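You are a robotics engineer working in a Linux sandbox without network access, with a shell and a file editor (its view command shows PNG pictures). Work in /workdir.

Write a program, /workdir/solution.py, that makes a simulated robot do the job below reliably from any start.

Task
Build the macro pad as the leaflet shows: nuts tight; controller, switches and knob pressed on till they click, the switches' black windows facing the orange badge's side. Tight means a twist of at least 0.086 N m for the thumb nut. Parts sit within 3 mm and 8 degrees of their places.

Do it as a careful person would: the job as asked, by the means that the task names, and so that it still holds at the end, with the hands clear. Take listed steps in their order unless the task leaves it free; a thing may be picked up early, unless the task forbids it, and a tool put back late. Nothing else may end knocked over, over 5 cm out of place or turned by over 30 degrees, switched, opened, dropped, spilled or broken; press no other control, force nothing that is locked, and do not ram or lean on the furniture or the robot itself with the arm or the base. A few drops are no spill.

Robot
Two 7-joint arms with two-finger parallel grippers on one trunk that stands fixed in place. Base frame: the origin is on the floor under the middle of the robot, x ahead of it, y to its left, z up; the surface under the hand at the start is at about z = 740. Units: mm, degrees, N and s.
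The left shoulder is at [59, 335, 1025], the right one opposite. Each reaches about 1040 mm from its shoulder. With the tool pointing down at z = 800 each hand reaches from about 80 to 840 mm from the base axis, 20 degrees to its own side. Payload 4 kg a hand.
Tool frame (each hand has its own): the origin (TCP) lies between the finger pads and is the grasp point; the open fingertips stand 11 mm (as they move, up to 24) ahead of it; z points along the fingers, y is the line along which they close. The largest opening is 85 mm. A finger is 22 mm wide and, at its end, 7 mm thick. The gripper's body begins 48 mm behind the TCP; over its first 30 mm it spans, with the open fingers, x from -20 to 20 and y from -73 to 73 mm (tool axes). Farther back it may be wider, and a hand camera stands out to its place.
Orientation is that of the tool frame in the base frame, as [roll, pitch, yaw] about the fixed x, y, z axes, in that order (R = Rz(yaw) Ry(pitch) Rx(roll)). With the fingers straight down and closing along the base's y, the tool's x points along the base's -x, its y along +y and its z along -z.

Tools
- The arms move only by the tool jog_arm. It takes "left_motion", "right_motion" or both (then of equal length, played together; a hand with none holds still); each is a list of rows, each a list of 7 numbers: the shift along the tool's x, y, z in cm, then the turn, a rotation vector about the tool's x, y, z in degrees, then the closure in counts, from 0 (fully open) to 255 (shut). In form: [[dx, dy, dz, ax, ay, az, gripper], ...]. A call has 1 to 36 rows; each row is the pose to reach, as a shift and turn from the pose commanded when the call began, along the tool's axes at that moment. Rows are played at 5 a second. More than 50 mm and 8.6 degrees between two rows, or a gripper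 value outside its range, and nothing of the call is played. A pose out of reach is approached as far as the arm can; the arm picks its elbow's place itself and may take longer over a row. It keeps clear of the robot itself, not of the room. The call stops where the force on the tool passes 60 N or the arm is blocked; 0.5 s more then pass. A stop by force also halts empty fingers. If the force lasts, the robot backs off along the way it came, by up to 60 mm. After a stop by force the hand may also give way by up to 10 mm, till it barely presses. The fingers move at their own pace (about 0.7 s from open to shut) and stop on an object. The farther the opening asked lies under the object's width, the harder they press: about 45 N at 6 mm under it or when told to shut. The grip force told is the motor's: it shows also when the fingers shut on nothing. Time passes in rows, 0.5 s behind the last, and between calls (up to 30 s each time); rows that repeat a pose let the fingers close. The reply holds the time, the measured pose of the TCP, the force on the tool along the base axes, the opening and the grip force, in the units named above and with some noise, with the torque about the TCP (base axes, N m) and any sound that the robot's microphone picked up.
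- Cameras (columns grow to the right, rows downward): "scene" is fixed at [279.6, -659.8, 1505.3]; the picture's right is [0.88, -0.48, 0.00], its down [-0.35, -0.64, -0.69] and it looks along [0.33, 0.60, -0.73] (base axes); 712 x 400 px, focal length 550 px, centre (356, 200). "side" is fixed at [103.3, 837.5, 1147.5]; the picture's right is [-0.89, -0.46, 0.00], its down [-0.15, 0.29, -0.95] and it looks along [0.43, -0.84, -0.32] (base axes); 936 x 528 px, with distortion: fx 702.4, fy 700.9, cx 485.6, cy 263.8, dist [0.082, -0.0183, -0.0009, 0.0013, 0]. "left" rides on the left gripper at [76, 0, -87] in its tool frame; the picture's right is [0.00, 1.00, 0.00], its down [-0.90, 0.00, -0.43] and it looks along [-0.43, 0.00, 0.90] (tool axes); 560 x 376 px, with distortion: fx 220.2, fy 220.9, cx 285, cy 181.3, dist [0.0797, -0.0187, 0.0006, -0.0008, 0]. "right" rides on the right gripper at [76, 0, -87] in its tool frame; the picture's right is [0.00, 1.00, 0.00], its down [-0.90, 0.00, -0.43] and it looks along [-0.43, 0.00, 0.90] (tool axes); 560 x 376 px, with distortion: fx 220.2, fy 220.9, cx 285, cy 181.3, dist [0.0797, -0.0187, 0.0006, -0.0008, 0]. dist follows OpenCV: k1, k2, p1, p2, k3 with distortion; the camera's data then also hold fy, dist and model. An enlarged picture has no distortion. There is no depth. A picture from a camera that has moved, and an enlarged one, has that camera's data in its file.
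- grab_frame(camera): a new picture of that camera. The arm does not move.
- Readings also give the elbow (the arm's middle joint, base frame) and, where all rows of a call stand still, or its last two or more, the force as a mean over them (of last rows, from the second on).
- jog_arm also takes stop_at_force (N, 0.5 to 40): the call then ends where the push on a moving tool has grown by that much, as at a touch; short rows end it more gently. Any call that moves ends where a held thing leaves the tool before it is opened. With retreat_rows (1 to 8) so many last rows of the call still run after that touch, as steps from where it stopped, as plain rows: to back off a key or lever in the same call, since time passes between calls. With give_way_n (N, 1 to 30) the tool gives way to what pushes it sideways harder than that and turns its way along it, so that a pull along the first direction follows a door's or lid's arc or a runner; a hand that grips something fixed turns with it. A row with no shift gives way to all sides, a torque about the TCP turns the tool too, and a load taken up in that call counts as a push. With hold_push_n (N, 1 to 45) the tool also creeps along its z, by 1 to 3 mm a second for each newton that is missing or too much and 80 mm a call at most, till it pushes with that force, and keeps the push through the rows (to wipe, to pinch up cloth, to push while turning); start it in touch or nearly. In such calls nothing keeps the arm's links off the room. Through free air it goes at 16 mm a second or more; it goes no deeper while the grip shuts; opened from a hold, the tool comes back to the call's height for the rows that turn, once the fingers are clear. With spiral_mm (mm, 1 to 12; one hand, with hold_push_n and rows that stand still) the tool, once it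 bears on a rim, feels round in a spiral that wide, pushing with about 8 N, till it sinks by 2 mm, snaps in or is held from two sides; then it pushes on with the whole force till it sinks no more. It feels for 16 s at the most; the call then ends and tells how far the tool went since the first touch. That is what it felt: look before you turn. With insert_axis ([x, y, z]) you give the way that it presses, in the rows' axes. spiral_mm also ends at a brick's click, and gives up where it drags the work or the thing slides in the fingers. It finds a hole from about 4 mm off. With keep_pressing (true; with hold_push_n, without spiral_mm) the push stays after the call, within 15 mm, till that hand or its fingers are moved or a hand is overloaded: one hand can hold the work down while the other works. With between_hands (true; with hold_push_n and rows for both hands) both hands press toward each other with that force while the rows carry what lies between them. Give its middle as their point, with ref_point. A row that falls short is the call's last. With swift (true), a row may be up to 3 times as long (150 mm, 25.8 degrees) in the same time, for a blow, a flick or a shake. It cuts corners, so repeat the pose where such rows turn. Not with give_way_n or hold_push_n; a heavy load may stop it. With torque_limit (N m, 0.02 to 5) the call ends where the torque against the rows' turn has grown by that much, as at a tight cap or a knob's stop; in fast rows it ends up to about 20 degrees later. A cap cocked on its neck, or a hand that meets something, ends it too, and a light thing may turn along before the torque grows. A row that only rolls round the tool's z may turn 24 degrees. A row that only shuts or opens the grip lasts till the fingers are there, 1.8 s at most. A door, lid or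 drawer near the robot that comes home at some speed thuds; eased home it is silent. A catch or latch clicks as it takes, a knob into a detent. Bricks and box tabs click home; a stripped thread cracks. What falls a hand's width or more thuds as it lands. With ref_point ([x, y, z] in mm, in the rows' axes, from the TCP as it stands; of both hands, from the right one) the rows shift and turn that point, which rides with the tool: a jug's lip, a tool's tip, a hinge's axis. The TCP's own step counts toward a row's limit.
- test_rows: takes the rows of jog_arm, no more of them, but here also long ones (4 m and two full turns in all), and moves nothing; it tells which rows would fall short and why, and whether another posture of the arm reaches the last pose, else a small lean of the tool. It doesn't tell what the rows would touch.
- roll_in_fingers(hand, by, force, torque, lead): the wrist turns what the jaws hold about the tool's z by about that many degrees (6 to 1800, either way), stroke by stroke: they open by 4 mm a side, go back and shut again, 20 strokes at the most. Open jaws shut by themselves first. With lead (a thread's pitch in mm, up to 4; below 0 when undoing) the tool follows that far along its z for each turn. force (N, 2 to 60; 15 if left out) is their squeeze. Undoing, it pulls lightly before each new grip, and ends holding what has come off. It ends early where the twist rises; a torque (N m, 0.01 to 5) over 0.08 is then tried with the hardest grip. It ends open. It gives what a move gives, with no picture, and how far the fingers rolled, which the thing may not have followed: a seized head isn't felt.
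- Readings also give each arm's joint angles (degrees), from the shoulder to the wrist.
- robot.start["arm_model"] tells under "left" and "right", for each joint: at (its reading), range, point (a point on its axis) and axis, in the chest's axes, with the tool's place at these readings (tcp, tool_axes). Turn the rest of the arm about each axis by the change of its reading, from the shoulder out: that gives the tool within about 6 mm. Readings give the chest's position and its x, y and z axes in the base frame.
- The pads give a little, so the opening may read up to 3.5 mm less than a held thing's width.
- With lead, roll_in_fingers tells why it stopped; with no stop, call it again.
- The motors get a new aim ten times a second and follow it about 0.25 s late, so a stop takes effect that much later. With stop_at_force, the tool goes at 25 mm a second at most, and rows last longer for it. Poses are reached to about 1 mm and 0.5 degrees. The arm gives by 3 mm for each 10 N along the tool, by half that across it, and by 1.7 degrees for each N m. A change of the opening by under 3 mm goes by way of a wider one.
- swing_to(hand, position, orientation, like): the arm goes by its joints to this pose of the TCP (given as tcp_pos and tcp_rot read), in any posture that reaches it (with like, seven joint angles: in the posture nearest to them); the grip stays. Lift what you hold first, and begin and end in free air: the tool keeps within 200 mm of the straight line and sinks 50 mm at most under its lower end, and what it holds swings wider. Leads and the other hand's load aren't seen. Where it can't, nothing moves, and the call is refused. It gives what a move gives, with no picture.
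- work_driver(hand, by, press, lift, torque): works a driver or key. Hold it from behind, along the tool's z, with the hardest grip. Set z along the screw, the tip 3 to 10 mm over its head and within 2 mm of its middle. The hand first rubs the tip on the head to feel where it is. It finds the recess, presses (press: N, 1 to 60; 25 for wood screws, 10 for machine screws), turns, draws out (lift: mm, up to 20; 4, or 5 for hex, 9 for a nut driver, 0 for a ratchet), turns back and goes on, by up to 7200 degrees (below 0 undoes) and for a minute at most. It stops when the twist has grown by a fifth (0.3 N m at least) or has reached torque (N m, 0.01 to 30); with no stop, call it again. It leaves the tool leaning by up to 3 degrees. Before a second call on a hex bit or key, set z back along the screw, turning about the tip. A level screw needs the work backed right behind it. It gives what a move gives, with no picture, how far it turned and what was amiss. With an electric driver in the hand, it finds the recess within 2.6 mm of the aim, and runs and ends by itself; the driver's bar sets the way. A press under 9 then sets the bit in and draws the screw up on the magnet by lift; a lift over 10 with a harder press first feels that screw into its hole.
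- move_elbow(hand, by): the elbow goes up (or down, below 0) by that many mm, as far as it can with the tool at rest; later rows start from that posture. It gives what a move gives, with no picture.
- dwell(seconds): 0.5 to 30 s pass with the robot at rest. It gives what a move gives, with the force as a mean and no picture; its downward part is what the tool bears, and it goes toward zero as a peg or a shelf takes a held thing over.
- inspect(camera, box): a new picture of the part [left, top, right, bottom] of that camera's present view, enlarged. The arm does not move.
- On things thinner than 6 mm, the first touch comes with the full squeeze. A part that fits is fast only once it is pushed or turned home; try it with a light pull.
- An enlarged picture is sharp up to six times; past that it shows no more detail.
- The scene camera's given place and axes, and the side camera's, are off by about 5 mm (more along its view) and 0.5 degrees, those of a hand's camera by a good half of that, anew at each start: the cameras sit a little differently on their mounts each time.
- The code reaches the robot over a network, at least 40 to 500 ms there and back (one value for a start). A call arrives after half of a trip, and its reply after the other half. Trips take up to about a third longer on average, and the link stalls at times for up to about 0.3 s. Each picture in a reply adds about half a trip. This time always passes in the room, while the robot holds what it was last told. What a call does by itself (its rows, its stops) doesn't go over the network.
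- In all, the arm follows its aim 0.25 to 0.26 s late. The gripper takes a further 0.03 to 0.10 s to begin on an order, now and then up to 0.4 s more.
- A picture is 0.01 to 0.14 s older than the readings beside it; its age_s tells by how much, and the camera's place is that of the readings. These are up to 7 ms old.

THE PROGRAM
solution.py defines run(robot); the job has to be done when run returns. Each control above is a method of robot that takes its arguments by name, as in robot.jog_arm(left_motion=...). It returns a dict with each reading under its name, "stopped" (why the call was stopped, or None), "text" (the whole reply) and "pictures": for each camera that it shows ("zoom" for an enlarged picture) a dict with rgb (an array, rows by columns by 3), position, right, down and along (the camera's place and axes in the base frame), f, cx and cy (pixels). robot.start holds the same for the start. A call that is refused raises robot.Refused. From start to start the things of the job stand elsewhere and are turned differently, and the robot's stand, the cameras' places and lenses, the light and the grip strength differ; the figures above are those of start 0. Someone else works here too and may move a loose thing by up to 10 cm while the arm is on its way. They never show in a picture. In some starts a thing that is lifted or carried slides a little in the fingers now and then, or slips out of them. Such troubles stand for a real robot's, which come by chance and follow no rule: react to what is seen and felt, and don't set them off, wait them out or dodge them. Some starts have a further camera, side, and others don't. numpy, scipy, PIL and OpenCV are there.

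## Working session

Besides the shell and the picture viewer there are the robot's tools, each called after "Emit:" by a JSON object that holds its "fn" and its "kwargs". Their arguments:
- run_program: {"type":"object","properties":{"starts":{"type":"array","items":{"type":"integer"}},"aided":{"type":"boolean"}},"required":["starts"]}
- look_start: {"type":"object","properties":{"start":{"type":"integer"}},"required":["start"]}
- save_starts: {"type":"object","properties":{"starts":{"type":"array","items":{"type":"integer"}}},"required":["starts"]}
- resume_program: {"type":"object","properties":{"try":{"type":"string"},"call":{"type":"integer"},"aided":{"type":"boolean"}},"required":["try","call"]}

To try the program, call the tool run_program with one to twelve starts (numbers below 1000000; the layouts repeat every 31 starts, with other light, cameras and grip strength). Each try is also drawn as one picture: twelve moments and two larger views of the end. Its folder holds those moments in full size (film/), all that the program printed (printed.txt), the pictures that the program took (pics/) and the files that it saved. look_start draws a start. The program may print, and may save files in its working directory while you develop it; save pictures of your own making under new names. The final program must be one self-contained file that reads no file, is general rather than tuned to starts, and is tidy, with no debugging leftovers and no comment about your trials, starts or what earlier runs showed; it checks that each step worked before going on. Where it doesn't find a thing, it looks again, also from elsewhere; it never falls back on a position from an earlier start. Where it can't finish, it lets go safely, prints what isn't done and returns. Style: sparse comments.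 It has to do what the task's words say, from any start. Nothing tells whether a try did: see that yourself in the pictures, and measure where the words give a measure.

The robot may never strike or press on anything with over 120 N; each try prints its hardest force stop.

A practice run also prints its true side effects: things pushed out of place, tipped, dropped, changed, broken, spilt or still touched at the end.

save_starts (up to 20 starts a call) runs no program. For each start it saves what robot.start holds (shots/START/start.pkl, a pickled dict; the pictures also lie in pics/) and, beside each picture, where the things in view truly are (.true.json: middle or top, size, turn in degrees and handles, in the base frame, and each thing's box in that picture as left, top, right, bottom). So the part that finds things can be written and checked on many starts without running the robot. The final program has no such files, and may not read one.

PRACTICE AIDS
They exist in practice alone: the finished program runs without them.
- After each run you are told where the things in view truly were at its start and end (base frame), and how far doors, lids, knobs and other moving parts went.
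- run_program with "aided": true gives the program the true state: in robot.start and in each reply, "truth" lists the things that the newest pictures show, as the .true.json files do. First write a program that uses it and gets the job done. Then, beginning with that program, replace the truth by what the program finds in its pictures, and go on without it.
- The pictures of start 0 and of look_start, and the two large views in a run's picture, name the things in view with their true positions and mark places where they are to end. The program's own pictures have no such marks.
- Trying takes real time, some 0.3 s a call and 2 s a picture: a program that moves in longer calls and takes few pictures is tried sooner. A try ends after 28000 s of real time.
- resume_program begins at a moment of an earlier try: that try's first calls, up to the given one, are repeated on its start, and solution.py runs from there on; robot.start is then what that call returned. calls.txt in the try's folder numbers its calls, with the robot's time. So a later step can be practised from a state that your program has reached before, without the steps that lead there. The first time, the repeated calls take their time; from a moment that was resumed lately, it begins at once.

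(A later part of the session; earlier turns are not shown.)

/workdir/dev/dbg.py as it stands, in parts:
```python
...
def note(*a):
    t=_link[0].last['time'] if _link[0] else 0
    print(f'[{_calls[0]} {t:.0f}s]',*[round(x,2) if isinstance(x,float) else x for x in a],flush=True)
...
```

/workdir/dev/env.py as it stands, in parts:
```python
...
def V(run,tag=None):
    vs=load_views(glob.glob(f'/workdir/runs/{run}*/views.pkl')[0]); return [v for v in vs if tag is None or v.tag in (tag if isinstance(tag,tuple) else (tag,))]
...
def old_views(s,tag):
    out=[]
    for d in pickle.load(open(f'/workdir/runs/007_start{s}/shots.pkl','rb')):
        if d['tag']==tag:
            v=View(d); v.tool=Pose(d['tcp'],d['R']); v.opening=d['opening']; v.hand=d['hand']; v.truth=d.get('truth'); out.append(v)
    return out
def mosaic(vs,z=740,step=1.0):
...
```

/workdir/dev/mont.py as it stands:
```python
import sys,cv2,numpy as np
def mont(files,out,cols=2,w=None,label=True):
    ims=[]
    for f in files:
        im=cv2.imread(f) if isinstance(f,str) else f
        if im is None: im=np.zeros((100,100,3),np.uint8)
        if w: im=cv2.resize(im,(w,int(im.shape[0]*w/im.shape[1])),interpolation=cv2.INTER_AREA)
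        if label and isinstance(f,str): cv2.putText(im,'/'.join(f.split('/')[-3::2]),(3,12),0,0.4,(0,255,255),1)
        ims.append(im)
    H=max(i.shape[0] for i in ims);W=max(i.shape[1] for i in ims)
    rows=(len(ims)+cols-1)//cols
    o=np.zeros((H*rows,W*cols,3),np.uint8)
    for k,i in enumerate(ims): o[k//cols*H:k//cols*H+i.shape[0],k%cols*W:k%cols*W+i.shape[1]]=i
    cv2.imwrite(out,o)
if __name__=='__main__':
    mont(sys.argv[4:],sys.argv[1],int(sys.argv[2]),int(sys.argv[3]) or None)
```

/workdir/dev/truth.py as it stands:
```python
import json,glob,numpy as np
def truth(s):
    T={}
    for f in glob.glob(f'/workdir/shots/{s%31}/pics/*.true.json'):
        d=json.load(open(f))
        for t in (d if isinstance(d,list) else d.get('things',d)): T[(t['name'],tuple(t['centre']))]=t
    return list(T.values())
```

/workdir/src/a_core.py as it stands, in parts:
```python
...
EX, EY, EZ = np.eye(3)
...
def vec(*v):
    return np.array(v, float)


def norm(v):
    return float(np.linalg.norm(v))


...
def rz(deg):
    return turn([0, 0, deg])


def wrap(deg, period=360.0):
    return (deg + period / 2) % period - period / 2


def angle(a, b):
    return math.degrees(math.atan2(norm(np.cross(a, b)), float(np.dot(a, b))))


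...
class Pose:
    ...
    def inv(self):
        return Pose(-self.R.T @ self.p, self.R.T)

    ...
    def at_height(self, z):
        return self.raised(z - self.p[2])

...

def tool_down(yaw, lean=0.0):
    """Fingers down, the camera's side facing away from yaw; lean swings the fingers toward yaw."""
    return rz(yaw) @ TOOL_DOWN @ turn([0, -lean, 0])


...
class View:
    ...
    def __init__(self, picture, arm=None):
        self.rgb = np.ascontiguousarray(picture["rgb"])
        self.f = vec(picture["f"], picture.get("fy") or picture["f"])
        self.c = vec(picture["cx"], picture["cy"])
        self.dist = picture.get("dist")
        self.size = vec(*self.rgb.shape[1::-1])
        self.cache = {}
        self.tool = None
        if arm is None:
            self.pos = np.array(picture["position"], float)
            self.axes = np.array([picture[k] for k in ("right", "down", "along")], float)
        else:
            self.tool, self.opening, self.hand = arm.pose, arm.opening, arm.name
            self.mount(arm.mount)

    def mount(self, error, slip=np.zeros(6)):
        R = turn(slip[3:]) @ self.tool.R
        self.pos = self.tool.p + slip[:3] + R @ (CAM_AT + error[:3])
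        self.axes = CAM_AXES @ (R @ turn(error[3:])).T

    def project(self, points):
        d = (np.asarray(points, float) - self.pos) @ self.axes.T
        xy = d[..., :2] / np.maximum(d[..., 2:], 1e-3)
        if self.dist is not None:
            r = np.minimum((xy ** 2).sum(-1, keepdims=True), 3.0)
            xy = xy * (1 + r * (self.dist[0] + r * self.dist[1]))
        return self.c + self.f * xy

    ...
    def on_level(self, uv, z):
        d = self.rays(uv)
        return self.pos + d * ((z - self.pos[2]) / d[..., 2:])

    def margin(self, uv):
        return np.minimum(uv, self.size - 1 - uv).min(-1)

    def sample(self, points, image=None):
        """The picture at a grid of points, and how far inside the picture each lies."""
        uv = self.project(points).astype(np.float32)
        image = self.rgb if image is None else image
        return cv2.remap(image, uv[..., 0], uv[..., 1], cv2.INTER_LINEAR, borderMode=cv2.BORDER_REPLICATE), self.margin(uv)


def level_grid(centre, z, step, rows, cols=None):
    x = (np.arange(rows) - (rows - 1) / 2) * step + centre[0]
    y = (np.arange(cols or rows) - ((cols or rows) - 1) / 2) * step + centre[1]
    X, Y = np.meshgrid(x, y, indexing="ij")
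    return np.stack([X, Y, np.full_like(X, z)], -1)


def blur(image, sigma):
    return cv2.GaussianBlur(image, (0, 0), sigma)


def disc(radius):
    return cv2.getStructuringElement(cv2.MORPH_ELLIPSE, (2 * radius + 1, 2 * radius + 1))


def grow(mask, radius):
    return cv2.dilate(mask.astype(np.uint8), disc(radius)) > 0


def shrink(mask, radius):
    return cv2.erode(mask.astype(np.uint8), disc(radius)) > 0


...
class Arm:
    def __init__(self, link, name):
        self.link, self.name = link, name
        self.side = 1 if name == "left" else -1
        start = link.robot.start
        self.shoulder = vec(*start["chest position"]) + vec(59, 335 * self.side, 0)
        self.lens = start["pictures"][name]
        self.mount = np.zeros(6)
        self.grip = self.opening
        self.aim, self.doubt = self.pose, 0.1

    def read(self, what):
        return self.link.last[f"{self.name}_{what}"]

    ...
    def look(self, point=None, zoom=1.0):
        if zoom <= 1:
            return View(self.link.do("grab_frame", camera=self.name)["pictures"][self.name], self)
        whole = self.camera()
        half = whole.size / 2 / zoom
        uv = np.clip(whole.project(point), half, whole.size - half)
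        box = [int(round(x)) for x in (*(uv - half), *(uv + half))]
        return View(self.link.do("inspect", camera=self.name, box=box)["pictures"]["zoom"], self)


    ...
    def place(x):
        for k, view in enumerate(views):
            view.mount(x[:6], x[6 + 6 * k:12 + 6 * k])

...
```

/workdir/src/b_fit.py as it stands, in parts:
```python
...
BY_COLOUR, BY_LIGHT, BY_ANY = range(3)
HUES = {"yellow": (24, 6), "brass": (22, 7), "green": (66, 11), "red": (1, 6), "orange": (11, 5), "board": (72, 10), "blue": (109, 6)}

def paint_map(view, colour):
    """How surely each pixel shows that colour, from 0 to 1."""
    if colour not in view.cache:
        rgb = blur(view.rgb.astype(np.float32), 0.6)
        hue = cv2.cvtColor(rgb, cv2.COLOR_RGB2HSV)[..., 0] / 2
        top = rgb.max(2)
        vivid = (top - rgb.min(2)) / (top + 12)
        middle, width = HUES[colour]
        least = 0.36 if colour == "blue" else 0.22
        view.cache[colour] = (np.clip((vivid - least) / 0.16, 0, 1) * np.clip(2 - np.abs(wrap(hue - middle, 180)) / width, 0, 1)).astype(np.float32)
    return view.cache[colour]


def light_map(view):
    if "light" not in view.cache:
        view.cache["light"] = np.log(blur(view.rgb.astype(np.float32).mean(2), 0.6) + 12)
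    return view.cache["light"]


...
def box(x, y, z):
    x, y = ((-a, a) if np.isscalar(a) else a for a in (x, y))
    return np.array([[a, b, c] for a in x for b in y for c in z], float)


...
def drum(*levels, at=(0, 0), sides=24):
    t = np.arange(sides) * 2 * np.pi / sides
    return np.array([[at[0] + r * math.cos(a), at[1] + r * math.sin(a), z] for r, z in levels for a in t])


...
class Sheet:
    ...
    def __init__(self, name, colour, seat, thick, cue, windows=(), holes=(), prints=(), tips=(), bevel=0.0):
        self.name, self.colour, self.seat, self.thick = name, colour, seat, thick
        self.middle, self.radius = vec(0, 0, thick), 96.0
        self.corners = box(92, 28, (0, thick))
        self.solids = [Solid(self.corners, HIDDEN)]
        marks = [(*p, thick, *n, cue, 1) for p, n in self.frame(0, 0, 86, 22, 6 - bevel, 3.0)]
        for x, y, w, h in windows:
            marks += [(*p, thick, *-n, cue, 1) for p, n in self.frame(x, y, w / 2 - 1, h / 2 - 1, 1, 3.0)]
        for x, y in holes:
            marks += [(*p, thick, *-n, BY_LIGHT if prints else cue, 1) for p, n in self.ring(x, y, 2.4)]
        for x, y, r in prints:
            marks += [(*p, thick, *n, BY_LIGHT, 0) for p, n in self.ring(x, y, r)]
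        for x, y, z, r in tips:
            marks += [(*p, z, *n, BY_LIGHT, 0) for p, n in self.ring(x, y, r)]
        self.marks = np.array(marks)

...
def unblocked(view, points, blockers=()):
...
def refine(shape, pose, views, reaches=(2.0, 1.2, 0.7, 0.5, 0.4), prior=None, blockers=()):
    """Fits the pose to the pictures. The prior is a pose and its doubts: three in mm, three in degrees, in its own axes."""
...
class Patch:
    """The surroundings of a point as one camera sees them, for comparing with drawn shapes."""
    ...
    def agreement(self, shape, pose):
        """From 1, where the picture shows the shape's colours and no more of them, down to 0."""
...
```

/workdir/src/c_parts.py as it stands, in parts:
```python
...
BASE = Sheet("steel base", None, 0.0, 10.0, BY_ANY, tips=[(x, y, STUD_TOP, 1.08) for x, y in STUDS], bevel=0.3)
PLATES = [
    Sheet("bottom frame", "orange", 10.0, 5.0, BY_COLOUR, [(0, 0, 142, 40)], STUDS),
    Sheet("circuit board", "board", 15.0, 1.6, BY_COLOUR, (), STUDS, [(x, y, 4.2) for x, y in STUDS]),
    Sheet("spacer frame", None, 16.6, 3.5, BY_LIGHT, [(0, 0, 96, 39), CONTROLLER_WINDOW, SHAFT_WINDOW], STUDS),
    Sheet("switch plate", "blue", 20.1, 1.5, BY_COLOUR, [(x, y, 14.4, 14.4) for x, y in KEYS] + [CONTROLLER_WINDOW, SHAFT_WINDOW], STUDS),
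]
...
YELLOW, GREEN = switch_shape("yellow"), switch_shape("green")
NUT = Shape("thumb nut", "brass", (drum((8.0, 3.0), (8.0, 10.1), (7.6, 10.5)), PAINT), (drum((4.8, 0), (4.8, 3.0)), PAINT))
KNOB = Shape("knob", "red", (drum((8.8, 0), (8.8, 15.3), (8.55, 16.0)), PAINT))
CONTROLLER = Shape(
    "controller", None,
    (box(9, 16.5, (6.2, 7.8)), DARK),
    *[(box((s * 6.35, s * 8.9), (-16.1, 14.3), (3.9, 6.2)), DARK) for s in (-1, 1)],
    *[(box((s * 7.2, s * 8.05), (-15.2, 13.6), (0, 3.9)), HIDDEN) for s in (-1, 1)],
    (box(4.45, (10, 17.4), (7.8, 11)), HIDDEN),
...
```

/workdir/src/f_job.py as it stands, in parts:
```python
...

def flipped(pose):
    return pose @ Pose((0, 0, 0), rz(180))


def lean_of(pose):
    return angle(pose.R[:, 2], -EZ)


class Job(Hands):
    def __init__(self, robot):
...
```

```bash
cd /workdir; python3 - <<'EOF'
import re
p='src/a_core.py'; s=open(p).read()
s=s.replace('''            self.tool, self.opening, self.hand = arm.pose, arm.opening, arm.name
            self.mount(arm.mount)
''','''            self.tool, self.opening, self.hand = arm.pose, arm.opening, arm.name
            self.mount(arm.mount)
            self.balance(arm.white)

    def balance(self, gains):
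        self.rgb = np.clip(self.rgb * gains + 0.5, 0, 255).astype(np.uint8)
''')
s=s.replace('''        self.mount = np.zeros(6)
        self.grip''','''        self.mount, self.white = np.zeros(6), np.ones(3)
        self.grip''')
s=s.replace('''        uv = np.clip(whole.project(point), half, whole.size - half)
''','''        uv = np.clip(whole.c * vec(1, 0) if point is None else whole.project(point), half, whole.size - half)
''')
open(p,'w').write(s)
p='src/b_fit.py'; s=open(p).read()
s=s.replace('"red": (1, 6)','"red": (-2, 7)')
s=s.replace('''        view.cache[colour] = (np.clip((vivid - least) / 0.16, 0, 1) * np.clip(2 - np.abs(wrap(hue - middle, 180)) / width, 0, 1)).astype(np.float32)
    return view.cache[colour]
''','''        paint = np.clip((vivid - least) / 0.16, 0, 1) * np.clip(2 - np.abs(wrap(hue - middle, 180)) / width, 0, 1)
        view.cache[colour] = (np.maximum(paint, glare_map(view)) if colour == "brass" else paint).astype(np.float32)
    return view.cache[colour]


def pixels_per_mm(view):
    return view.f[0] / max(view.pos[2] - 750, 90)


def ground_map(view):
    """The light of the surface round each pixel, without the small things on it."""
    if "ground" not in view.cache:
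        light = light_map(view)
        scale = 0.5 / pixels_per_mm(view)
        small = cv2.resize(np.clip(light * 45, 0, 255).astype(np.uint8), None, fx=scale, fy=scale, interpolation=cv2.INTER_AREA)
        view.cache["ground"] = cv2.resize(cv2.medianBlur(small, 23).astype(np.float32) / 45, light.shape[::-1])
    return view.cache["ground"]


def glare_map(view):
    """Small things that shine so brightly that they have lost their colour."""
    light = light_map(view)
    side = 2 * int(10 * pixels_per_mm(view)) + 1
    wide = cv2.morphologyEx(light, cv2.MORPH_OPEN, np.ones((side, side), np.uint8))
    return np.clip((light - np.maximum(wide, ground_map(view)) - 0.13) / 0.12, 0, 1) * np.clip((view.rgb[..., 0] - 205.0) / 25, 0, 1)
''')
open(p,'w').write(s)
EOF
cat > src/d_chart.py <<'EOF'


# ---------------------------------------------------------------- what lies where

TABLE_TINT = vec(0.955, 1.012, 1.033)


def white_gains(views):
    tint = np.median([np.median(view.rgb.reshape(-1, 3), 0) for view in views], 0)
    return np.clip(TABLE_TINT / (tint / tint.mean()), 0.85, 1.18)


def components(mask):
    n, label, stats, middles = cv2.connectedComponentsWithStats(mask.astype(np.uint8), connectivity=4)
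    return label, [(k, stats[k], middles[k]) for k in range(1, n)]


class Sighting:
    """A small thing in a picture, with the odds of its being each kind of part."""

    def __init__(self, point, odds, quality):
        self.point, self.odds, self.quality = point, odds, quality


def spot_things(view, table):
    scale = pixels_per_mm(view)
    dark = ground_map(view) - light_map(view) > 0.55
    masks = {colour: paint_map(view, colour) > 0.5 for colour in ("brass", "green", "red")}
    masks["dark"] = dark
    found = []
    for colour, mask in masks.items():
        solid = grow(shrink(grow(mask, int(0.8 * scale + 0.5)), int(2.3 * scale + 0.5)), int(1.5 * scale + 0.5))
        for _, (left, top, wide, high, count), middle in components(solid)[1]:
            point = view.on_level(middle, table + 9)
            pixel = (point - view.pos) @ view.axes[2] / view.f[0]
            if not 25 < count * pixel ** 2 < 1100 or max(wide, high) * pixel > 58 or view.margin(middle) * pixel < 7:
                continue
            if not unblocked(view, point[None] + drum((7, 0), sides=6)).all() or any(norm(point - s.point) < 12 for s in found):
                continue
            r = int(15 / pixel)
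            u, v = middle.astype(int)
            near = np.s_[max(v - r, 0):v + r + 1, max(u - r, 0):u + r + 1]
            area = {name: m[near].sum() * pixel ** 2 for name, m in {**masks, "yellow": paint_map(view, "yellow") > 0.5}.items()}
            odds = {KNOB: min(area["red"] / 200, 1), GREEN: min(area["green"] / 60, 1)}
            if colour == "brass":
                patch = Patch(view, point, "brass", step=0.7)
                nut = patch.agreement(NUT, patch.place(NUT, np.eye(3))[1])
                odds[NUT] = np.clip(nut - area["dark"] / 400, 0.05, 1)
                odds[YELLOW] = min(area["yellow"] / 60, 1) * np.clip(1.45 - odds[NUT], 0.1, 0.9)
            if colour == "dark":
                large = count * pixel ** 2 > 330
                odds[CONTROLLER] = 0.9 if large else 0.25
                for shape in (YELLOW, GREEN):
                    odds[shape] = (0.12 if large else 0.3) + min(area[shape.colour] / 50, 0.6)
            slant = norm((point - view.pos)[:2]) / (view.pos[2] - table)
            found.append(Sighting(point, odds, min(view.margin(middle) * pixel, 22) / 10 - slant))
    return found


class Chart:
    """The table from above, pieced together from the hand cameras' pictures."""
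    STEP = 2.0
    LAYERS = ("edge", "paper", "orange", "board", "blue")

    def __init__(self, table, views):
        self.table = table
        self.grid = level_grid((600, 0), table + 8, self.STEP, 401, 621)
        self.quality = np.full(self.grid.shape[:2], -np.inf)
        self.layer = {name: np.zeros(self.grid.shape[:2], np.float32) for name in self.LAYERS}
        self.views, self.sightings = list(views), []
        for view in views:
            self.paste(view, 0)
        self.cards = self.find_cards()
        self.find_bare()
        for seen in sorted((s for view in views for s in spot_things(view, table)), key=lambda s: -s.quality):
            if self.card_height(seen.point) <= 0 and all(norm(seen.point - s.point) > 15 for s in self.sightings):
                self.sightings.append(seen)

    def cell(self, points):
        index = np.round((np.asarray(points)[..., :2] - self.grid[0, 0, :2]) / self.STEP).astype(int)
        return tuple(np.moveaxis(np.clip(index, 0, vec(*self.quality.shape).astype(int) - 1), -1, 0))

    def paste(self, view, bonus):
        scale = pixels_per_mm(view)
        rgb = np.log(blur(view.rgb.astype(np.float32), 0.8 * scale) + 12)
        edge = np.hypot(cv2.Sobel(rgb, -1, 1, 0), cv2.Sobel(rgb, -1, 0, 1)).max(2) * scale / 8
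        warm = rgb[..., 0] - rgb[..., 2] - math.log(TABLE_TINT[0] / TABLE_TINT[2])
        paper = (warm > 0.045) & (rgb.max(2) - rgb.min(2) < 0.2) & (rgb.mean(2) > np.median(rgb) - 0.25)
        maps = [cv2.dilate(edge, disc(int(0.7 * scale + 0.5))), paper.astype(np.float32)] + [paint_map(view, c) for c in self.LAYERS[2:]]
        away = self.grid - view.pos
        inside = view.margin(view.project(self.grid))
        quality = bonus + np.minimum(inside, 30) / 100 - np.hypot(away[..., 0], away[..., 1]) / -away[..., 2]
        better = (inside > 4) & (away @ view.axes[2] > 0) & (quality > self.quality)
        better[better] = unblocked(view, self.grid[better])
        self.quality[better] = quality[better]
        for name, image in zip(self.LAYERS, maps):
            self.layer[name][better] = view.sample(self.grid, image)[0][better]

    def add(self, view):
        """Takes in a newer picture."""
        self.views.append(view)
        self.paste(view, 3 * len(self.views))
        self.find_bare()

        def shown(point):
            return view.margin(view.project(point)) > 12 * pixels_per_mm(view) and unblocked(view, point[None] + drum((10, 0), sides=6)).all()

        self.sightings = [s for s in self.sightings if not shown(s.point)]
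        self.sightings += [s for s in spot_things(view, self.table) if self.card_height(s.point) <= 0
                           and (shown(s.point) or all(norm(s.point - other.point) > 15 for other in self.sightings))]

    def find_bare(self):
        label, parts = components((self.layer["edge"] < 0.02) & np.isfinite(self.quality))
        bare = label == max(parts, key=lambda part: part[1][4])[0]
        specks, parts = components(~bare)
        bare |= np.isin(specks, [k for k, stats, _ in parts if stats[4] < 25])
        self.room = cv2.distanceTransform((bare & (self.card_height(self.grid) <= 0)).astype(np.uint8), cv2.DIST_L2, 5) * self.STEP

    def find_cards(self):
        """For each y, the x at which a card that leans away from the robot stands on the table."""
        label, parts = components(shrink(grow(self.layer["paper"] > 0.5, 1), 1))
        front = np.full(label.shape[1], 2000.0)
        for k, (left, top, wide, high, count), _ in parts:
            if self.grid[top + high - 1, 0, 0] > 900 and count > 600:
                edge = self.grid[(label == k).argmax(0)[left:left + wide], 0, 0]
                front[left:left + wide] = np.minimum(front[left:left + wide], np.maximum(edge, np.percentile(edge, 30) - 15) + 2)
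        return front

    def card_height(self, points, margin=0):
        front = cv2.erode(self.cards[None], np.ones((1, 1 + margin), np.uint8))[0]
        return (np.asarray(points)[..., 0] + margin - front[self.cell(points)[1]]) * 1.9

    def forget(self, point, radius=11):
        self.sightings = [s for s in self.sightings if norm((s.point - point)[:2]) > radius]

    def sheet_guesses(self, sheet, count):
        """Places and turns at which the chart looks most like this plate."""
        if sheet is BASE:
            picture = np.clip(self.layer["edge"] / 0.05, 0, 1)
        else:
            picture = self.layer[sheet.colour or "paper"]
        x, y, _ = np.moveaxis(level_grid((0, 0), 0, self.STEP, 107), -1, 0)
        best, best_yaw = np.full(picture.shape, -1.0, np.float32), np.zeros(picture.shape)
        for yaw in range(0, 180, 4):
            c, s = math.cos(math.radians(yaw)), math.sin(math.radians(yaw))
            u, v = np.abs(c * x + s * y), np.abs(c * y - s * x)
            out = np.maximum(u - 92, v - 28)
            if sheet is BASE:
                plus, minus = np.abs(out - 1) < 3, ((out < -6) & (u < 72)) | ((out > 9) & (out < 13))
            else:
                window = (u < sheet.hollow[0] - 3) & (v < sheet.hollow[1] - 3)
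                plus, minus = (out < 0) & ~window, window | ((out > 3) & (out < 9))
            fit = cv2.filter2D(picture, -1, (plus / plus.sum() - minus / minus.sum()).astype(np.float32), borderType=cv2.BORDER_CONSTANT)
            best_yaw[fit > best] = yaw
            best = np.maximum(best, fit)
        best[self.card_height(self.grid) > 0] = -1
        guesses = []
        while len(guesses) < count and best.max() > 0.15:
            at = np.unravel_index(best.argmax(), best.shape)
            guesses.append((float(best[at]), Pose(self.grid[at], rz(best_yaw[at]))))
            best[np.linalg.norm(self.grid - self.grid[at], axis=2) < 30] = -1
        return guesses

    def find_sheet(self, sheet, besides=()):
        """The plate's pose as far as the chart's pictures tell it, or None."""
        found = []
        for likeness, guess in self.sheet_guesses(sheet, 6 if sheet is BASE else 3):
            if any(norm((guess.p - other.p)[:2]) < 25 for other in besides):
                continue
            cells = self.cell(guess(box(70, 15, (0,))))
            age = np.floor((self.quality[cells].min() + 2) / 3)
            views = [view for k, view in enumerate(self.views) if (k + 1 >= age or age <= 0)
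                     and (view.margin(view.project(guess(box(70, 15, (0,))))) > 0).sum() >= 2]
            guess = guess.at_height(self.table + (0 if sheet is BASE else 8))
            doubt = (9, 9, 2, 1, 1, 9) if sheet is BASE else (9, 9, 6, 4, 4, 9)
            for start in (guess, flipped(guess)) if views else ():
                pose, score = refine(sheet, start, views, (8, 5, 3, 2, 1.5), (start, doubt))
                found.append((score + likeness, score, pose))
        best = max(found, key=lambda f: f[0], default=None)
        note(sheet.name, "chart", [(round(f[0] - f[1], 2), round(f[1], 2)) for f in found])
        return best[2] if best and best[0] > 0.5 else None
EOF
python3 - <<'EOF'
p='/workdir/src/b_fit.py'; s=open(p).read()
s=s.replace('''        self.middle, self.radius = vec(0, 0, thick), 96.0
''','''        self.middle, self.radius = vec(0, 0, thick), 96.0
        self.hollow = max([(w / 2, h / 2) for x, y, w, h in windows if w > 50], default=(0, 0))
''')
open(p,'w').write(s)
p='/workdir/src/f_job.py'; s=open(p).read()
s=s.replace('''def flipped(pose):
    return pose @ Pose((0, 0, 0), rz(180))


def lean_of(pose):
    return angle(pose.R[:, 2], -EZ)


''','')
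open(p,'w').write(s)
p='/workdir/src/a_core.py'; s=open(p).read()
s=s.replace('''def tool_down(''','''def flipped(pose):
    return Pose(pose.p, pose.R @ rz(180))


def lean_of(tool):
    return angle(tool.R[:, 2], -EZ)


def tool_down(''',1)
open(p,'w').write(s)
EOF
cd dev; cat >> env.py <<'EOF'
def surveys(keys=None):
    sets={}
    for s in keys or (32,34,38,43,4,5,8,9,13):
        vs=V(f'019_start{s}','survey') if s>31 else old_views(s,'survey')
        for h in ('left','right'):
            g=white_gains([v for v in vs if v.hand==h])
            for v in vs:
                if v.hand==h: v.balance(g)
        sets[s]=vs
    return sets
def draw_chart(ch,poses=()):
    im=mosaic(ch.views,748)
    px=lambda p:(int(600-p[1]),int(380-(p[0]-620)))
    g=level_grid((620,0),0,1,760,1200)[::-1,::-1]
    im[(ch.room[ch.cell(g)]<=0)&(grow(ch.room[ch.cell(g)]>0,1))]=(0,255,255)
    c=ch.card_height(g)>0; im[c]=im[c]*vec(1,.6,.6)
    for s in ch.sightings:
        sh,o=max(s.odds.items(),key=lambda x:x[1])
        cv2.circle(im,px(s.point),14,(255,0,255),1); cv2.putText(im,f"{sh.name[0].upper()}{o*100:.0f}",np.add(px(s.point),(14,5)).tolist(),0,.55,(255,0,0),2)
    for p in poses:
        if p is None: continue
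        cv2.polylines(im,[np.array([px(q) for q in p([(92,28,0),(-92,28,0),(-92,-28,0),(92,-28,0)])])],True,(255,0,255),1); cv2.circle(im,px(p((82,0,0))),5,(255,0,255),-1)
    return im
EOF
cat > t.py <<'EOF'
from env import *
from truth import truth
ims=[]
for s,vs in surveys().items():
    t=time.time(); ch=Chart(740,vs); t1=time.time()
    poses=[ch.find_sheet(p) for p in PLATES]; poses.append(ch.find_sheet(BASE,[p for p in poses if p]))
    print(s,t1-t,time.time()-t1,poses)
    ims.append(draw_chart(ch,poses))
out(ims[:4],cols=2,w=950); out(ims[4:],'m2',cols=2,w=950)
EOF
python3 t.py
```

```text
[0 0s] bottom frame chart [(0.81, 0.67), (0.81, 0.67), (0.38, 0.4), (0.38, 0.42), (0.34, 0.38), (0.34, 0.37)]
[0 0s] circuit board chart [(0.73, 0.5), (0.73, 0.9), (0.6, 0.35), (0.6, 0.33), (0.53, 0.4), (0.53, 0.43)]
[0 0s] spacer frame chart [(0.66, 0.61), (0.66, 0.92), (0.36, 0.12), (0.36, 0.11), (0.35, 0.14), (0.35, 0.16)]
[0 0s] switch plate chart [(0.68, 0.59), (0.68, 0.74), (0.52, 0.4), (0.52, 0.38), (0.44, 0.45), (0.44, 0.46)]
[0 0s] steel base chart [(0.77, 0.52), (0.77, 0.58), (0.53, 0.21), (0.53, 0.21), (0.52, 0.36), (0.52, 0.36), (0.48, 0.51), (0.48, 0.59), (0.45, 0.49), (0.45, 0.5), (0.45, 0.23), (0.45, 0.22)]
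32 8.884186744689941 7.267539739608765 [<[748.9  328.18 746.7 ] tilt 0.3 yaw -85.0>, <[506.76 271.94 733.03] tilt 0.3 yaw -69.6>, <[577.57 313.15 745.01] tilt 0.4 yaw -85.0>, <[832.67 335.5  747.95] tilt 2.0 yaw -85.0>, <[545.28  88.14 731.45] tilt 0.8 yaw -178.1>]
[0 0s] bottom frame chart [(0.7, 0.6), (0.7, 0.64), (0.34, 0.38), (0.34, 0.37), (0.31, 0.29), (0.31, 0.3)]
[0 0s] circuit board chart [(0.79, 0.56), (0.79, 0.85), (0.61, 0.46), (0.61, 0.42), (0.59, 0.48), (0.59, 0.46)]
[0 0s] spacer frame chart [(0.68, 0.63), (0.68, 0.92), (0.44, 0.13), (0.44, 0.12), (0.42, 0.13), (0.42, 0.18)]
[0 0s] switch plate chart [(0.54, 0.49), (0.54, 0.72), (0.4, 0.27), (0.4, 0.27), (0.37, 0.35), (0.37, 0.36)]
[0 0s] steel base chart [(0.74, 0.59), (0.74, 0.61), (0.52, 0.33), (0.52, 0.32), (0.51, 0.35), (0.51, 0.33), (0.5, 0.6), (0.5, 0.59), (0.5, 0.43), (0.5, 0.43), (0.49, 0.17), (0.49, 0.19)]
34 9.050366640090942 8.473419427871704 [<[662.07 343.96 757.07] tilt 1.5 yaw -105.5>, <[824.9  252.99 752.54] tilt 5.1 yaw -29.7>, <[499.39 389.73 756.35] tilt 1.6 yaw -105.6>, <[743.69 320.71 755.9 ] tilt 1.1 yaw -105.8>, <[643.65  77.95 744.1 ] tilt 0.5 yaw -176.9>]
[0 0s] bottom frame chart [(0.76, 0.65), (0.76, 0.66), (0.36, 0.33), (0.36, 0.32), (0.35, 0.45), (0.35, 0.47)]
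[0 0s] circuit board chart [(0.72, 0.68), (0.72, 0.53), (0.59, 0.46), (0.59, 0.47), (0.57, 0.45), (0.57, 0.43)]
[0 0s] spacer frame chart [(0.77, 0.64), (0.77, 0.92), (0.41, 0.11), (0.41, 0.13), (0.41, 0.11), (0.41, 0.12)]
[0 0s] switch plate chart [(0.69, 0.6), (0.69, 0.78), (0.53, 0.41), (0.53, 0.42), (0.43, 0.38), (0.43, 0.38)]
[0 0s] steel base chart [(0.71, 0.5), (0.71, 0.5), (0.45, 0.38), (0.45, 0.4), (0.45, 0.56), (0.45, 0.56), (0.44, 0.4), (0.44, 0.4), (0.43, 0.5), (0.43, 0.51), (0.43, 0.55), (0.43, 0.55)]
38 11.9857497215271 11.257599592208862 [<[771.85 259.15 753.26] tilt 0.2 yaw -89.3>, <[573.39   6.5  744.88] tilt 3.5 yaw 84.1>, <[601.92 257.18 753.94] tilt 0.6 yaw -89.0>, <[855.41 260.44 755.  ] tilt 1.5 yaw -88.6>, <[697.68  29.91 733.92] tilt 0.7 yaw 61.3>]
[0 0s] bottom frame chart [(0.74, 0.6), (0.74, 0.61), (0.34, 0.34), (0.34, 0.33), (0.33, 0.39), (0.33, 0.4)]
[0 0s] circuit board chart [(0.71, 0.58), (0.71, 0.51), (0.57, 0.52), (0.57, 0.53), (0.53, 0.39), (0.53, 0.45)]
[0 0s] spacer frame chart [(0.77, 0.63), (0.77, 0.85), (0.37, 0.44), (0.37, 0.42), (0.36, 0.13), (0.36, 0.17)]
[0 0s] switch plate chart [(0.55, 0.4), (0.55, 0.53), (0.42, 0.28), (0.42, 0.28), (0.38, 0.18), (0.38, 0.16)]
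[0 0s] steel base chart [(0.85, 0.64), (0.85, 0.58), (0.52, 0.37), (0.52, 0.37), (0.51, 0.48), (0.51, 0.48), (0.49, 0.43), (0.49, 0.43), (0.47, 0.29), (0.47, 0.28), (0.45, 0.31), (0.45, 0.3)]
43 11.154109001159668 9.05224609375 [<[683.96 344.87 747.36] tilt 1.6 yaw -77.9>, <[813.53 419.77 748.14] tilt 1.1 yaw 24.2>, <[516.42 307.98 749.45] tilt 2.4 yaw -77.6>, <[766.79 363.45 748.18] tilt 1.6 yaw -77.3>, <[467.99  69.16 740.42] tilt 0.4 yaw -0.7>]
[0 0s] bottom frame chart [(0.71, 0.76), (0.71, 0.86), (0.33, 0.34), (0.33, 0.34), (0.33, 0.34), (0.33, 0.35)]
[0 0s] circuit board chart [(0.77, 0.55), (0.77, 0.88), (0.64, 0.43), (0.64, 0.41), (0.53, 0.48), (0.53, 0.5)]
[0 0s] spacer frame chart [(0.77, 0.74), (0.77, 0.96), (0.46, 0.5), (0.46, 0.42), (0.42, 0.54), (0.42, 0.54)]
[0 0s] switch plate chart [(0.41, 0.5), (0.41, 0.67), (0.29, 0.31), (0.29, 0.29), (0.28, 0.35), (0.28, 0.35)]
[0 0s] steel base chart [(0.76, 0.84), (0.76, 0.64), (0.56, 0.42), (0.56, 0.43), (0.52, 0.48), (0.52, 0.49), (0.46, 0.14), (0.46, 0.15), (0.44, 0.41), (0.44, 0.41), (0.43, 0.32), (0.43, 0.31)]
4 10.450664281845093 8.361997365951538 [<[558.18 359.33 752.24] tilt 0.3 yaw -100.3>, <[732.03 356.43 748.07] tilt 5.1 yaw -170.3>, <[390.88 390.22 752.89] tilt 0.5 yaw -100.3>, <[642.26 344.44 750.79] tilt 1.3 yaw -100.4>, <[487.94 145.72 739.7 ] tilt 0.1 yaw 1.2>]
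[0 0s] bottom frame chart [(0.76, 0.58), (0.76, 0.63), (0.35, 0.36), (0.35, 0.36), (0.31, 0.39), (0.31, 0.39)]
[0 0s] circuit board chart [(0.85, 0.51), (0.85, 0.84), (0.66, 0.49), (0.66, 0.49), (0.59, 0.42), (0.59, 0.43)]
[0 0s] spacer frame chart [(0.7, 0.58), (0.7, 0.85), (0.45, 0.36), (0.45, 0.41), (0.42, 0.11), (0.42, 0.11)]
[0 0s] switch plate chart [(0.64, 0.61), (0.64, 0.84), (0.48, 0.3), (0.48, 0.32), (0.43, 0.4), (0.43, 0.42)]
[0 0s] steel base chart [(0.81, 0.59), (0.81, 0.52), (0.5, 0.61), (0.5, 0.61), (0.5, 0.38), (0.5, 0.37), (0.49, 0.18), (0.49, 0.21), (0.48, 0.36), (0.48, 0.36), (0.46, 0.36), (0.46, 0.37)]
5 10.143815755844116 8.08994174003601 [<[635.03 285.37 756.98] tilt 2.4 yaw -81.0>, <[551.67 272.27 755.05] tilt 0.6 yaw -81.1>, <[467.76 259.73 755.64] tilt 0.4 yaw -81.1>, <[719.2  298.87 754.98] tilt 0.9 yaw -80.9>, <[437.79  30.82 738.89] tilt 0.5 yaw 160.7>]
[0 0s] bottom frame chart [(0.7, 0.53), (0.7, 0.57), (0.32, 0.42), (0.32, 0.44), (0.31, 0.32), (0.31, 0.31)]
[0 0s] circuit board chart [(0.83, 0.5), (0.83, 0.89), (0.62, 0.39), (0.62, 0.4), (0.61, 0.44), (0.61, 0.42)]
[0 0s] spacer frame chart [(0.8, 0.61), (0.8, 0.92), (0.52, 0.39), (0.52, 0.4), (0.43, 0.46), (0.43, 0.43)]
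[0 0s] switch plate chart [(0.66, 0.65), (0.66, 0.84), (0.52, 0.36), (0.52, 0.36), (0.44, 0.46), (0.44, 0.45)]
[0 0s] steel base chart [(0.77, 0.55), (0.77, 0.78), (0.54, 0.23), (0.54, 0.22), (0.54, 0.38), (0.54, 0.37), (0.5, 0.48), (0.5, 0.5), (0.48, 0.32), (0.48, 0.33), (0.45, 0.53), (0.45, 0.56)]
8 9.845805406570435 7.7929511070251465 [<[650.94 346.24 750.32] tilt 1.5 yaw -82.5>, <[565.72 335.21 750.16] tilt 0.7 yaw -82.5>, <[481.34 323.55 750.53] tilt 0.7 yaw -82.4>, <[735.33 357.65 749.89] tilt 1.5 yaw -82.4>, <[467.24  21.77 733.86] tilt 0.9 yaw 179.2>]
[0 0s] bottom frame chart [(0.71, 0.68), (0.71, 0.71), (0.32, 0.43), (0.32, 0.4), (0.29, 0.48), (0.29, 0.48)]
[0 0s] circuit board chart [(0.82, 0.53), (0.82, 0.92), (0.65, 0.54), (0.65, 0.54), (0.58, 0.46), (0.58, 0.44)]
[0 0s] spacer frame chart [(0.79, 0.62), (0.79, 0.92), (0.47, 0.44), (0.47, 0.4), (0.46, 0.18), (0.46, 0.16)]
[0 0s] switch plate chart [(0.65, 0.61), (0.65, 0.8), (0.5, 0.42), (0.5, 0.42), (0.42, 0.41), (0.42, 0.42)]
[0 0s] steel base chart [(0.77, 0.76), (0.77, 0.63), (0.58, 0.52), (0.58, 0.52), (0.44, 0.47), (0.44, 0.44), (0.42, 0.37), (0.42, 0.41), (0.41, 0.23), (0.41, 0.22), (0.41, 0.32), (0.41, 0.31)]
9 9.75419306755066 7.606064081192017 [<[656.23 273.5  752.34] tilt 0.8 yaw -82.7>, <[572.03 262.51 752.3 ] tilt 0.5 yaw -82.7>, <[487.07 251.48 753.65] tilt 1.5 yaw -82.2>, <[739.93 284.37 752.6 ] tilt 2.3 yaw -82.4>, <[479.2  -61.23 735.91] tilt 0.8 yaw 152.4>]
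[0 0s] bottom frame chart [(0.73, 0.68), (0.73, 0.69), (0.33, 0.49), (0.33, 0.44), (0.3, 0.4), (0.3, 0.4)]
[0 0s] circuit board chart [(0.81, 0.55), (0.81, 0.92), (0.64, 0.46), (0.64, 0.45), (0.57, 0.36), (0.57, 0.37)]
[0 0s] spacer frame chart [(0.76, 0.69), (0.76, 0.94), (0.37, 0.43), (0.37, 0.55), (0.35, 0.1), (0.35, 0.1)]
[0 0s] switch plate chart [(0.67, 0.62), (0.67, 0.79), (0.51, 0.33), (0.51, 0.34), (0.43, 0.45), (0.43, 0.44)]
[0 0s] steel base chart [(0.67, 0.51), (0.67, 0.44), (0.49, 0.44), (0.49, 0.44), (0.45, 0.4), (0.45, 0.4), (0.44, 0.22), (0.44, 0.23), (0.42, 0.49), (0.42, 0.47), (0.41, 0.3), (0.41, 0.33)]
13 10.246986150741577 7.765726327896118 [<[710.91 225.29 755.62] tilt 1.2 yaw -97.3>, <[627.47 236.06 754.81] tilt 0.6 yaw -97.3>, <[543.51 246.84 754.31] tilt 2.9 yaw -97.4>, <[795.57 214.42 754.43] tilt 1.3 yaw -97.4>, <[719.96  -6.13 742.27] tilt 1.6 yaw 117.4>]
```

View /workdir/dev/m1.png

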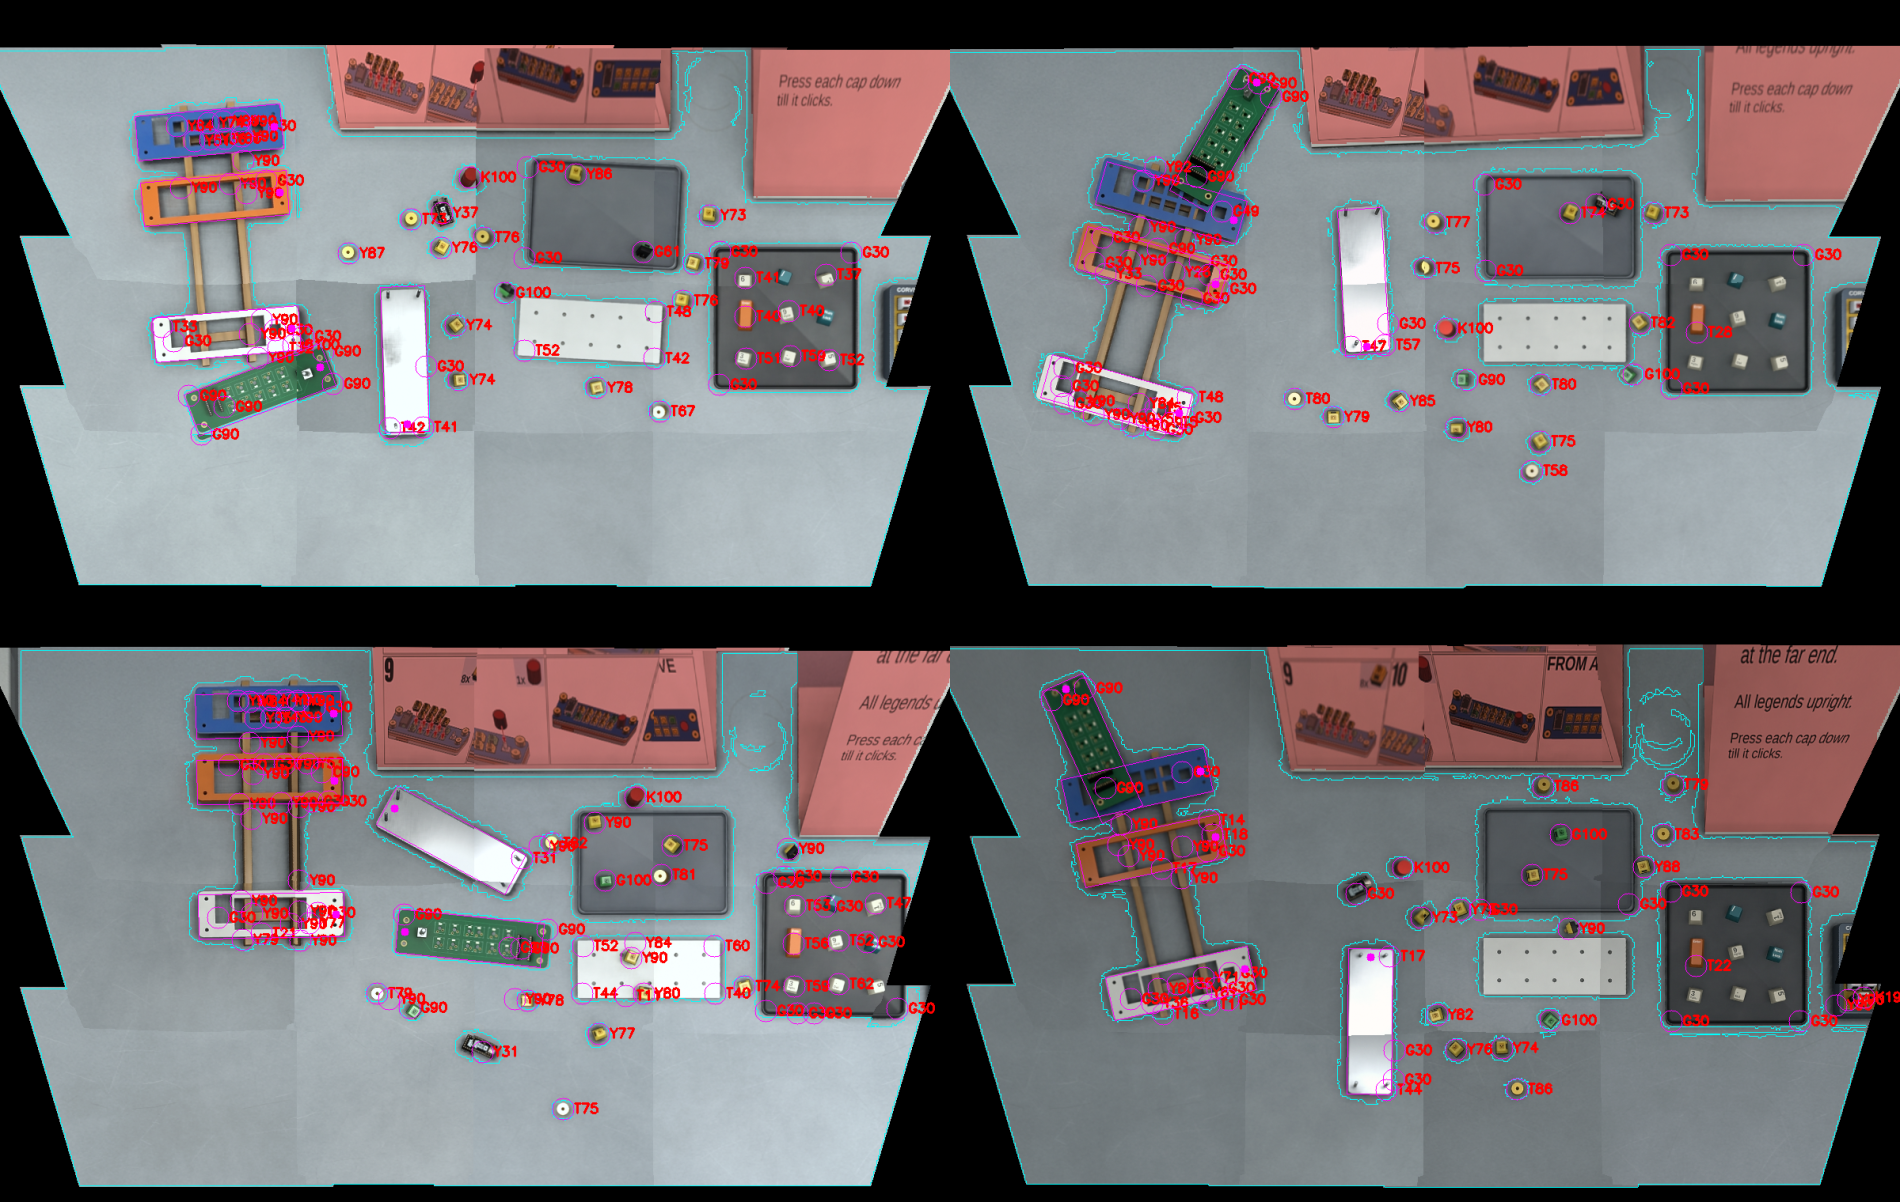

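```bash
cd /workdir; python3 - <<'EOF'
p='src/d_chart.py'; s=open(p).read()
a=s.index('def spot_things'); b=s.index('class Chart:')
s=s[:a]+'''def ramp(value, low, high):
    return float(np.clip((value - low) / (high - low), 0, 1))


def bore_contrast(view, point):
    """How much the surroundings of the point look like an even bright ring round a dark hole."""
    grid = level_grid(point, point[2], 0.6, 45)
    light, paint = view.sample(grid, light_map(view))[0], view.sample(grid, paint_map(view, "brass"))[0]
    r = np.linalg.norm(level_grid((0, 0), 0, 0.6, 25), axis=2)
    hole, ring = ((mask / mask.sum()).astype(np.float32) for mask in (r < 1.4, (r > 3.4) & (r < 6.6)))
    mean = cv2.filter2D(light, -1, ring)
    spread = np.sqrt(np.maximum(cv2.filter2D(light * light, -1, ring) - mean * mean, 0))
    contrast = (mean - cv2.filter2D(light, -1, hole)) / (spread + 0.04) * cv2.filter2D(paint, -1, ring)
    return float(contrast[12:-12, 12:-12].max())


def spot_things(view, table):
    scale = pixels_per_mm(view)
    light = light_map(view)
    masks = {colour: paint_map(view, colour) > 0.5 for colour in ("yellow", "brass", "green", "red")}
    masks["dark"] = np.minimum(ground_map(view), np.median(light) + 0.1) - light > 0.6
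    r = np.linalg.norm(level_grid((0, 0), 0, 0.8, 55), axis=2)
    found = []
    for colour in ("brass", "green", "red", "dark"):
        gap, thin = (int(mm * scale + 0.5) for mm in ((2.5, 4.5) if colour == "dark" else (1.0, 2.3)))
        label, parts = components(grow(shrink(grow(masks[colour], gap), gap + thin), thin))
        for k, (left, top, wide, high, count), middle in parts:
            point = view.on_level(middle, table + 10)
            pixel = (point - view.pos) @ view.axes[2] / view.f[0]
            if not 30 < count * pixel ** 2 < 1100 or max(wide, high) * pixel > 52 or view.margin(np.array([[left, top], [left + wide, top + high]])).min() < 3:
                continue
            if not unblocked(view, point + drum((7, 0), sides=6)).all():
                continue
            seen = {name: view.sample(level_grid(point, point[2], 0.8, 55), mask.astype(np.uint8))[0] for name, mask in masks.items()}
            area = {name: mask[r < 13].sum() * 0.64 for name, mask in seen.items()}
            alone = {name: 1 - 0.9 * ramp(mask[(r > 16) & (r < 21)].mean(), 0.03, 0.3) for name, mask in seen.items()}
            short, long = sorted(np.multiply(cv2.minAreaRect(np.argwhere(label == k))[1], pixel))
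            odds = {}
            if colour == "brass":
                odds[NUT] = 0.03 + 0.97 * ramp(bore_contrast(view, point), 1.5, 5) * alone["brass"]
            if colour == "red":
                odds[KNOB] = ramp(area["red"], 30, 220) * alone["red"]
            if colour == "dark":
                odds[CONTROLLER] = 0.1 + 0.9 * ramp(long, 22, 30) * ramp(short, 11, 15) * (1 - ramp(area["yellow"] + area["green"], 40, 90))
            for shape in (YELLOW, GREEN):
                fill = 0.75 * ramp(area[shape.colour], 5, 130) + 0.25 * ramp(area["dark"], 20, 160) * (colour == "dark" or area[shape.colour] > 5)
                odds[shape] = fill * alone[shape.colour] * (1 - 0.8 * max(odds.get(NUT, 0), odds.get(CONTROLLER, 0)))
            slant = norm((point - view.pos)[:2]) / (view.pos[2] - table)
            twin = next((s for s in found if norm(point - s.point) < 11), None)
            if twin:
                twin.odds = {**odds, **twin.odds}
            else:
                found.append(Sighting(point, odds, min(view.margin(middle) * pixel, 22) / 20 - slant))
    return found


'''+s[b:]
s=s.replace('''        inside = view.margin(view.project(self.grid))
''','''        uv = view.project(self.grid)
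        inside = view.margin(uv)
''').replace('''            self.layer[name][better] = view.sample(self.grid, image)[0][better]
''','''            self.layer[name][better] = image[tuple(np.round(uv[better]).astype(int).T[::-1])]
''')
open(p,'w').write(s)
EOF
cd dev; cat > t.py <<'EOF'
from env import *
from truth import truth
import builtins
rows={sh:[] for sh in (NUT,YELLOW,GREEN,KNOB,CONTROLLER)}
for s,vs in surveys().items():
    t=time.time(); ch=Chart(740,vs)
    sheets=[Pose(t['centre'],rz(t['yaw'])) for t in truth(s) if t['size'][0]>150]
    ss=[x for x in ch.sightings if all(not(abs((q:=p.inv()(x.point))[0])<100 and abs(q[1])<40) for p in sheets)]
    for sh,n in ((NUT,6),(YELLOW,11),(GREEN,4),(KNOB,2),(CONTROLLER,2)):
        for x in (sorted(ss,key=lambda x:-x.odds.get(sh,0))[:n]):
            v=max(vs,key=lambda v:min(v.margin(v.project(x.point)),30)/30-norm((x.point-v.pos)[:2])/280)
            im=v.sample(level_grid(x.point,750,.6,72))[0].copy()
            cv2.putText(im,f"{x.odds.get(sh,0)*100:.0f}",(1,12),0,.45,(255,0,255),1); rows[sh].append(im)
    print(s,time.time()-t,len(ss))
ims=[]
for i in range(9):
    for sh,n in ((NUT,6),(YELLOW,11),(GREEN,4),(KNOB,2),(CONTROLLER,2)): ims+=rows[sh][i*n:i*n+n]
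out(ims,cols=25)
EOF
python3 t.py
```

```text
32 6.502243280410767 28
34 6.368063688278198 18
38 6.1680803298950195 30
43 6.3333048820495605 21
4 6.048350095748901 28
5 5.5313310623168945 18
8 7.040937185287476 19
9 7.254054069519043 23
13 7.1615025997161865 21
```

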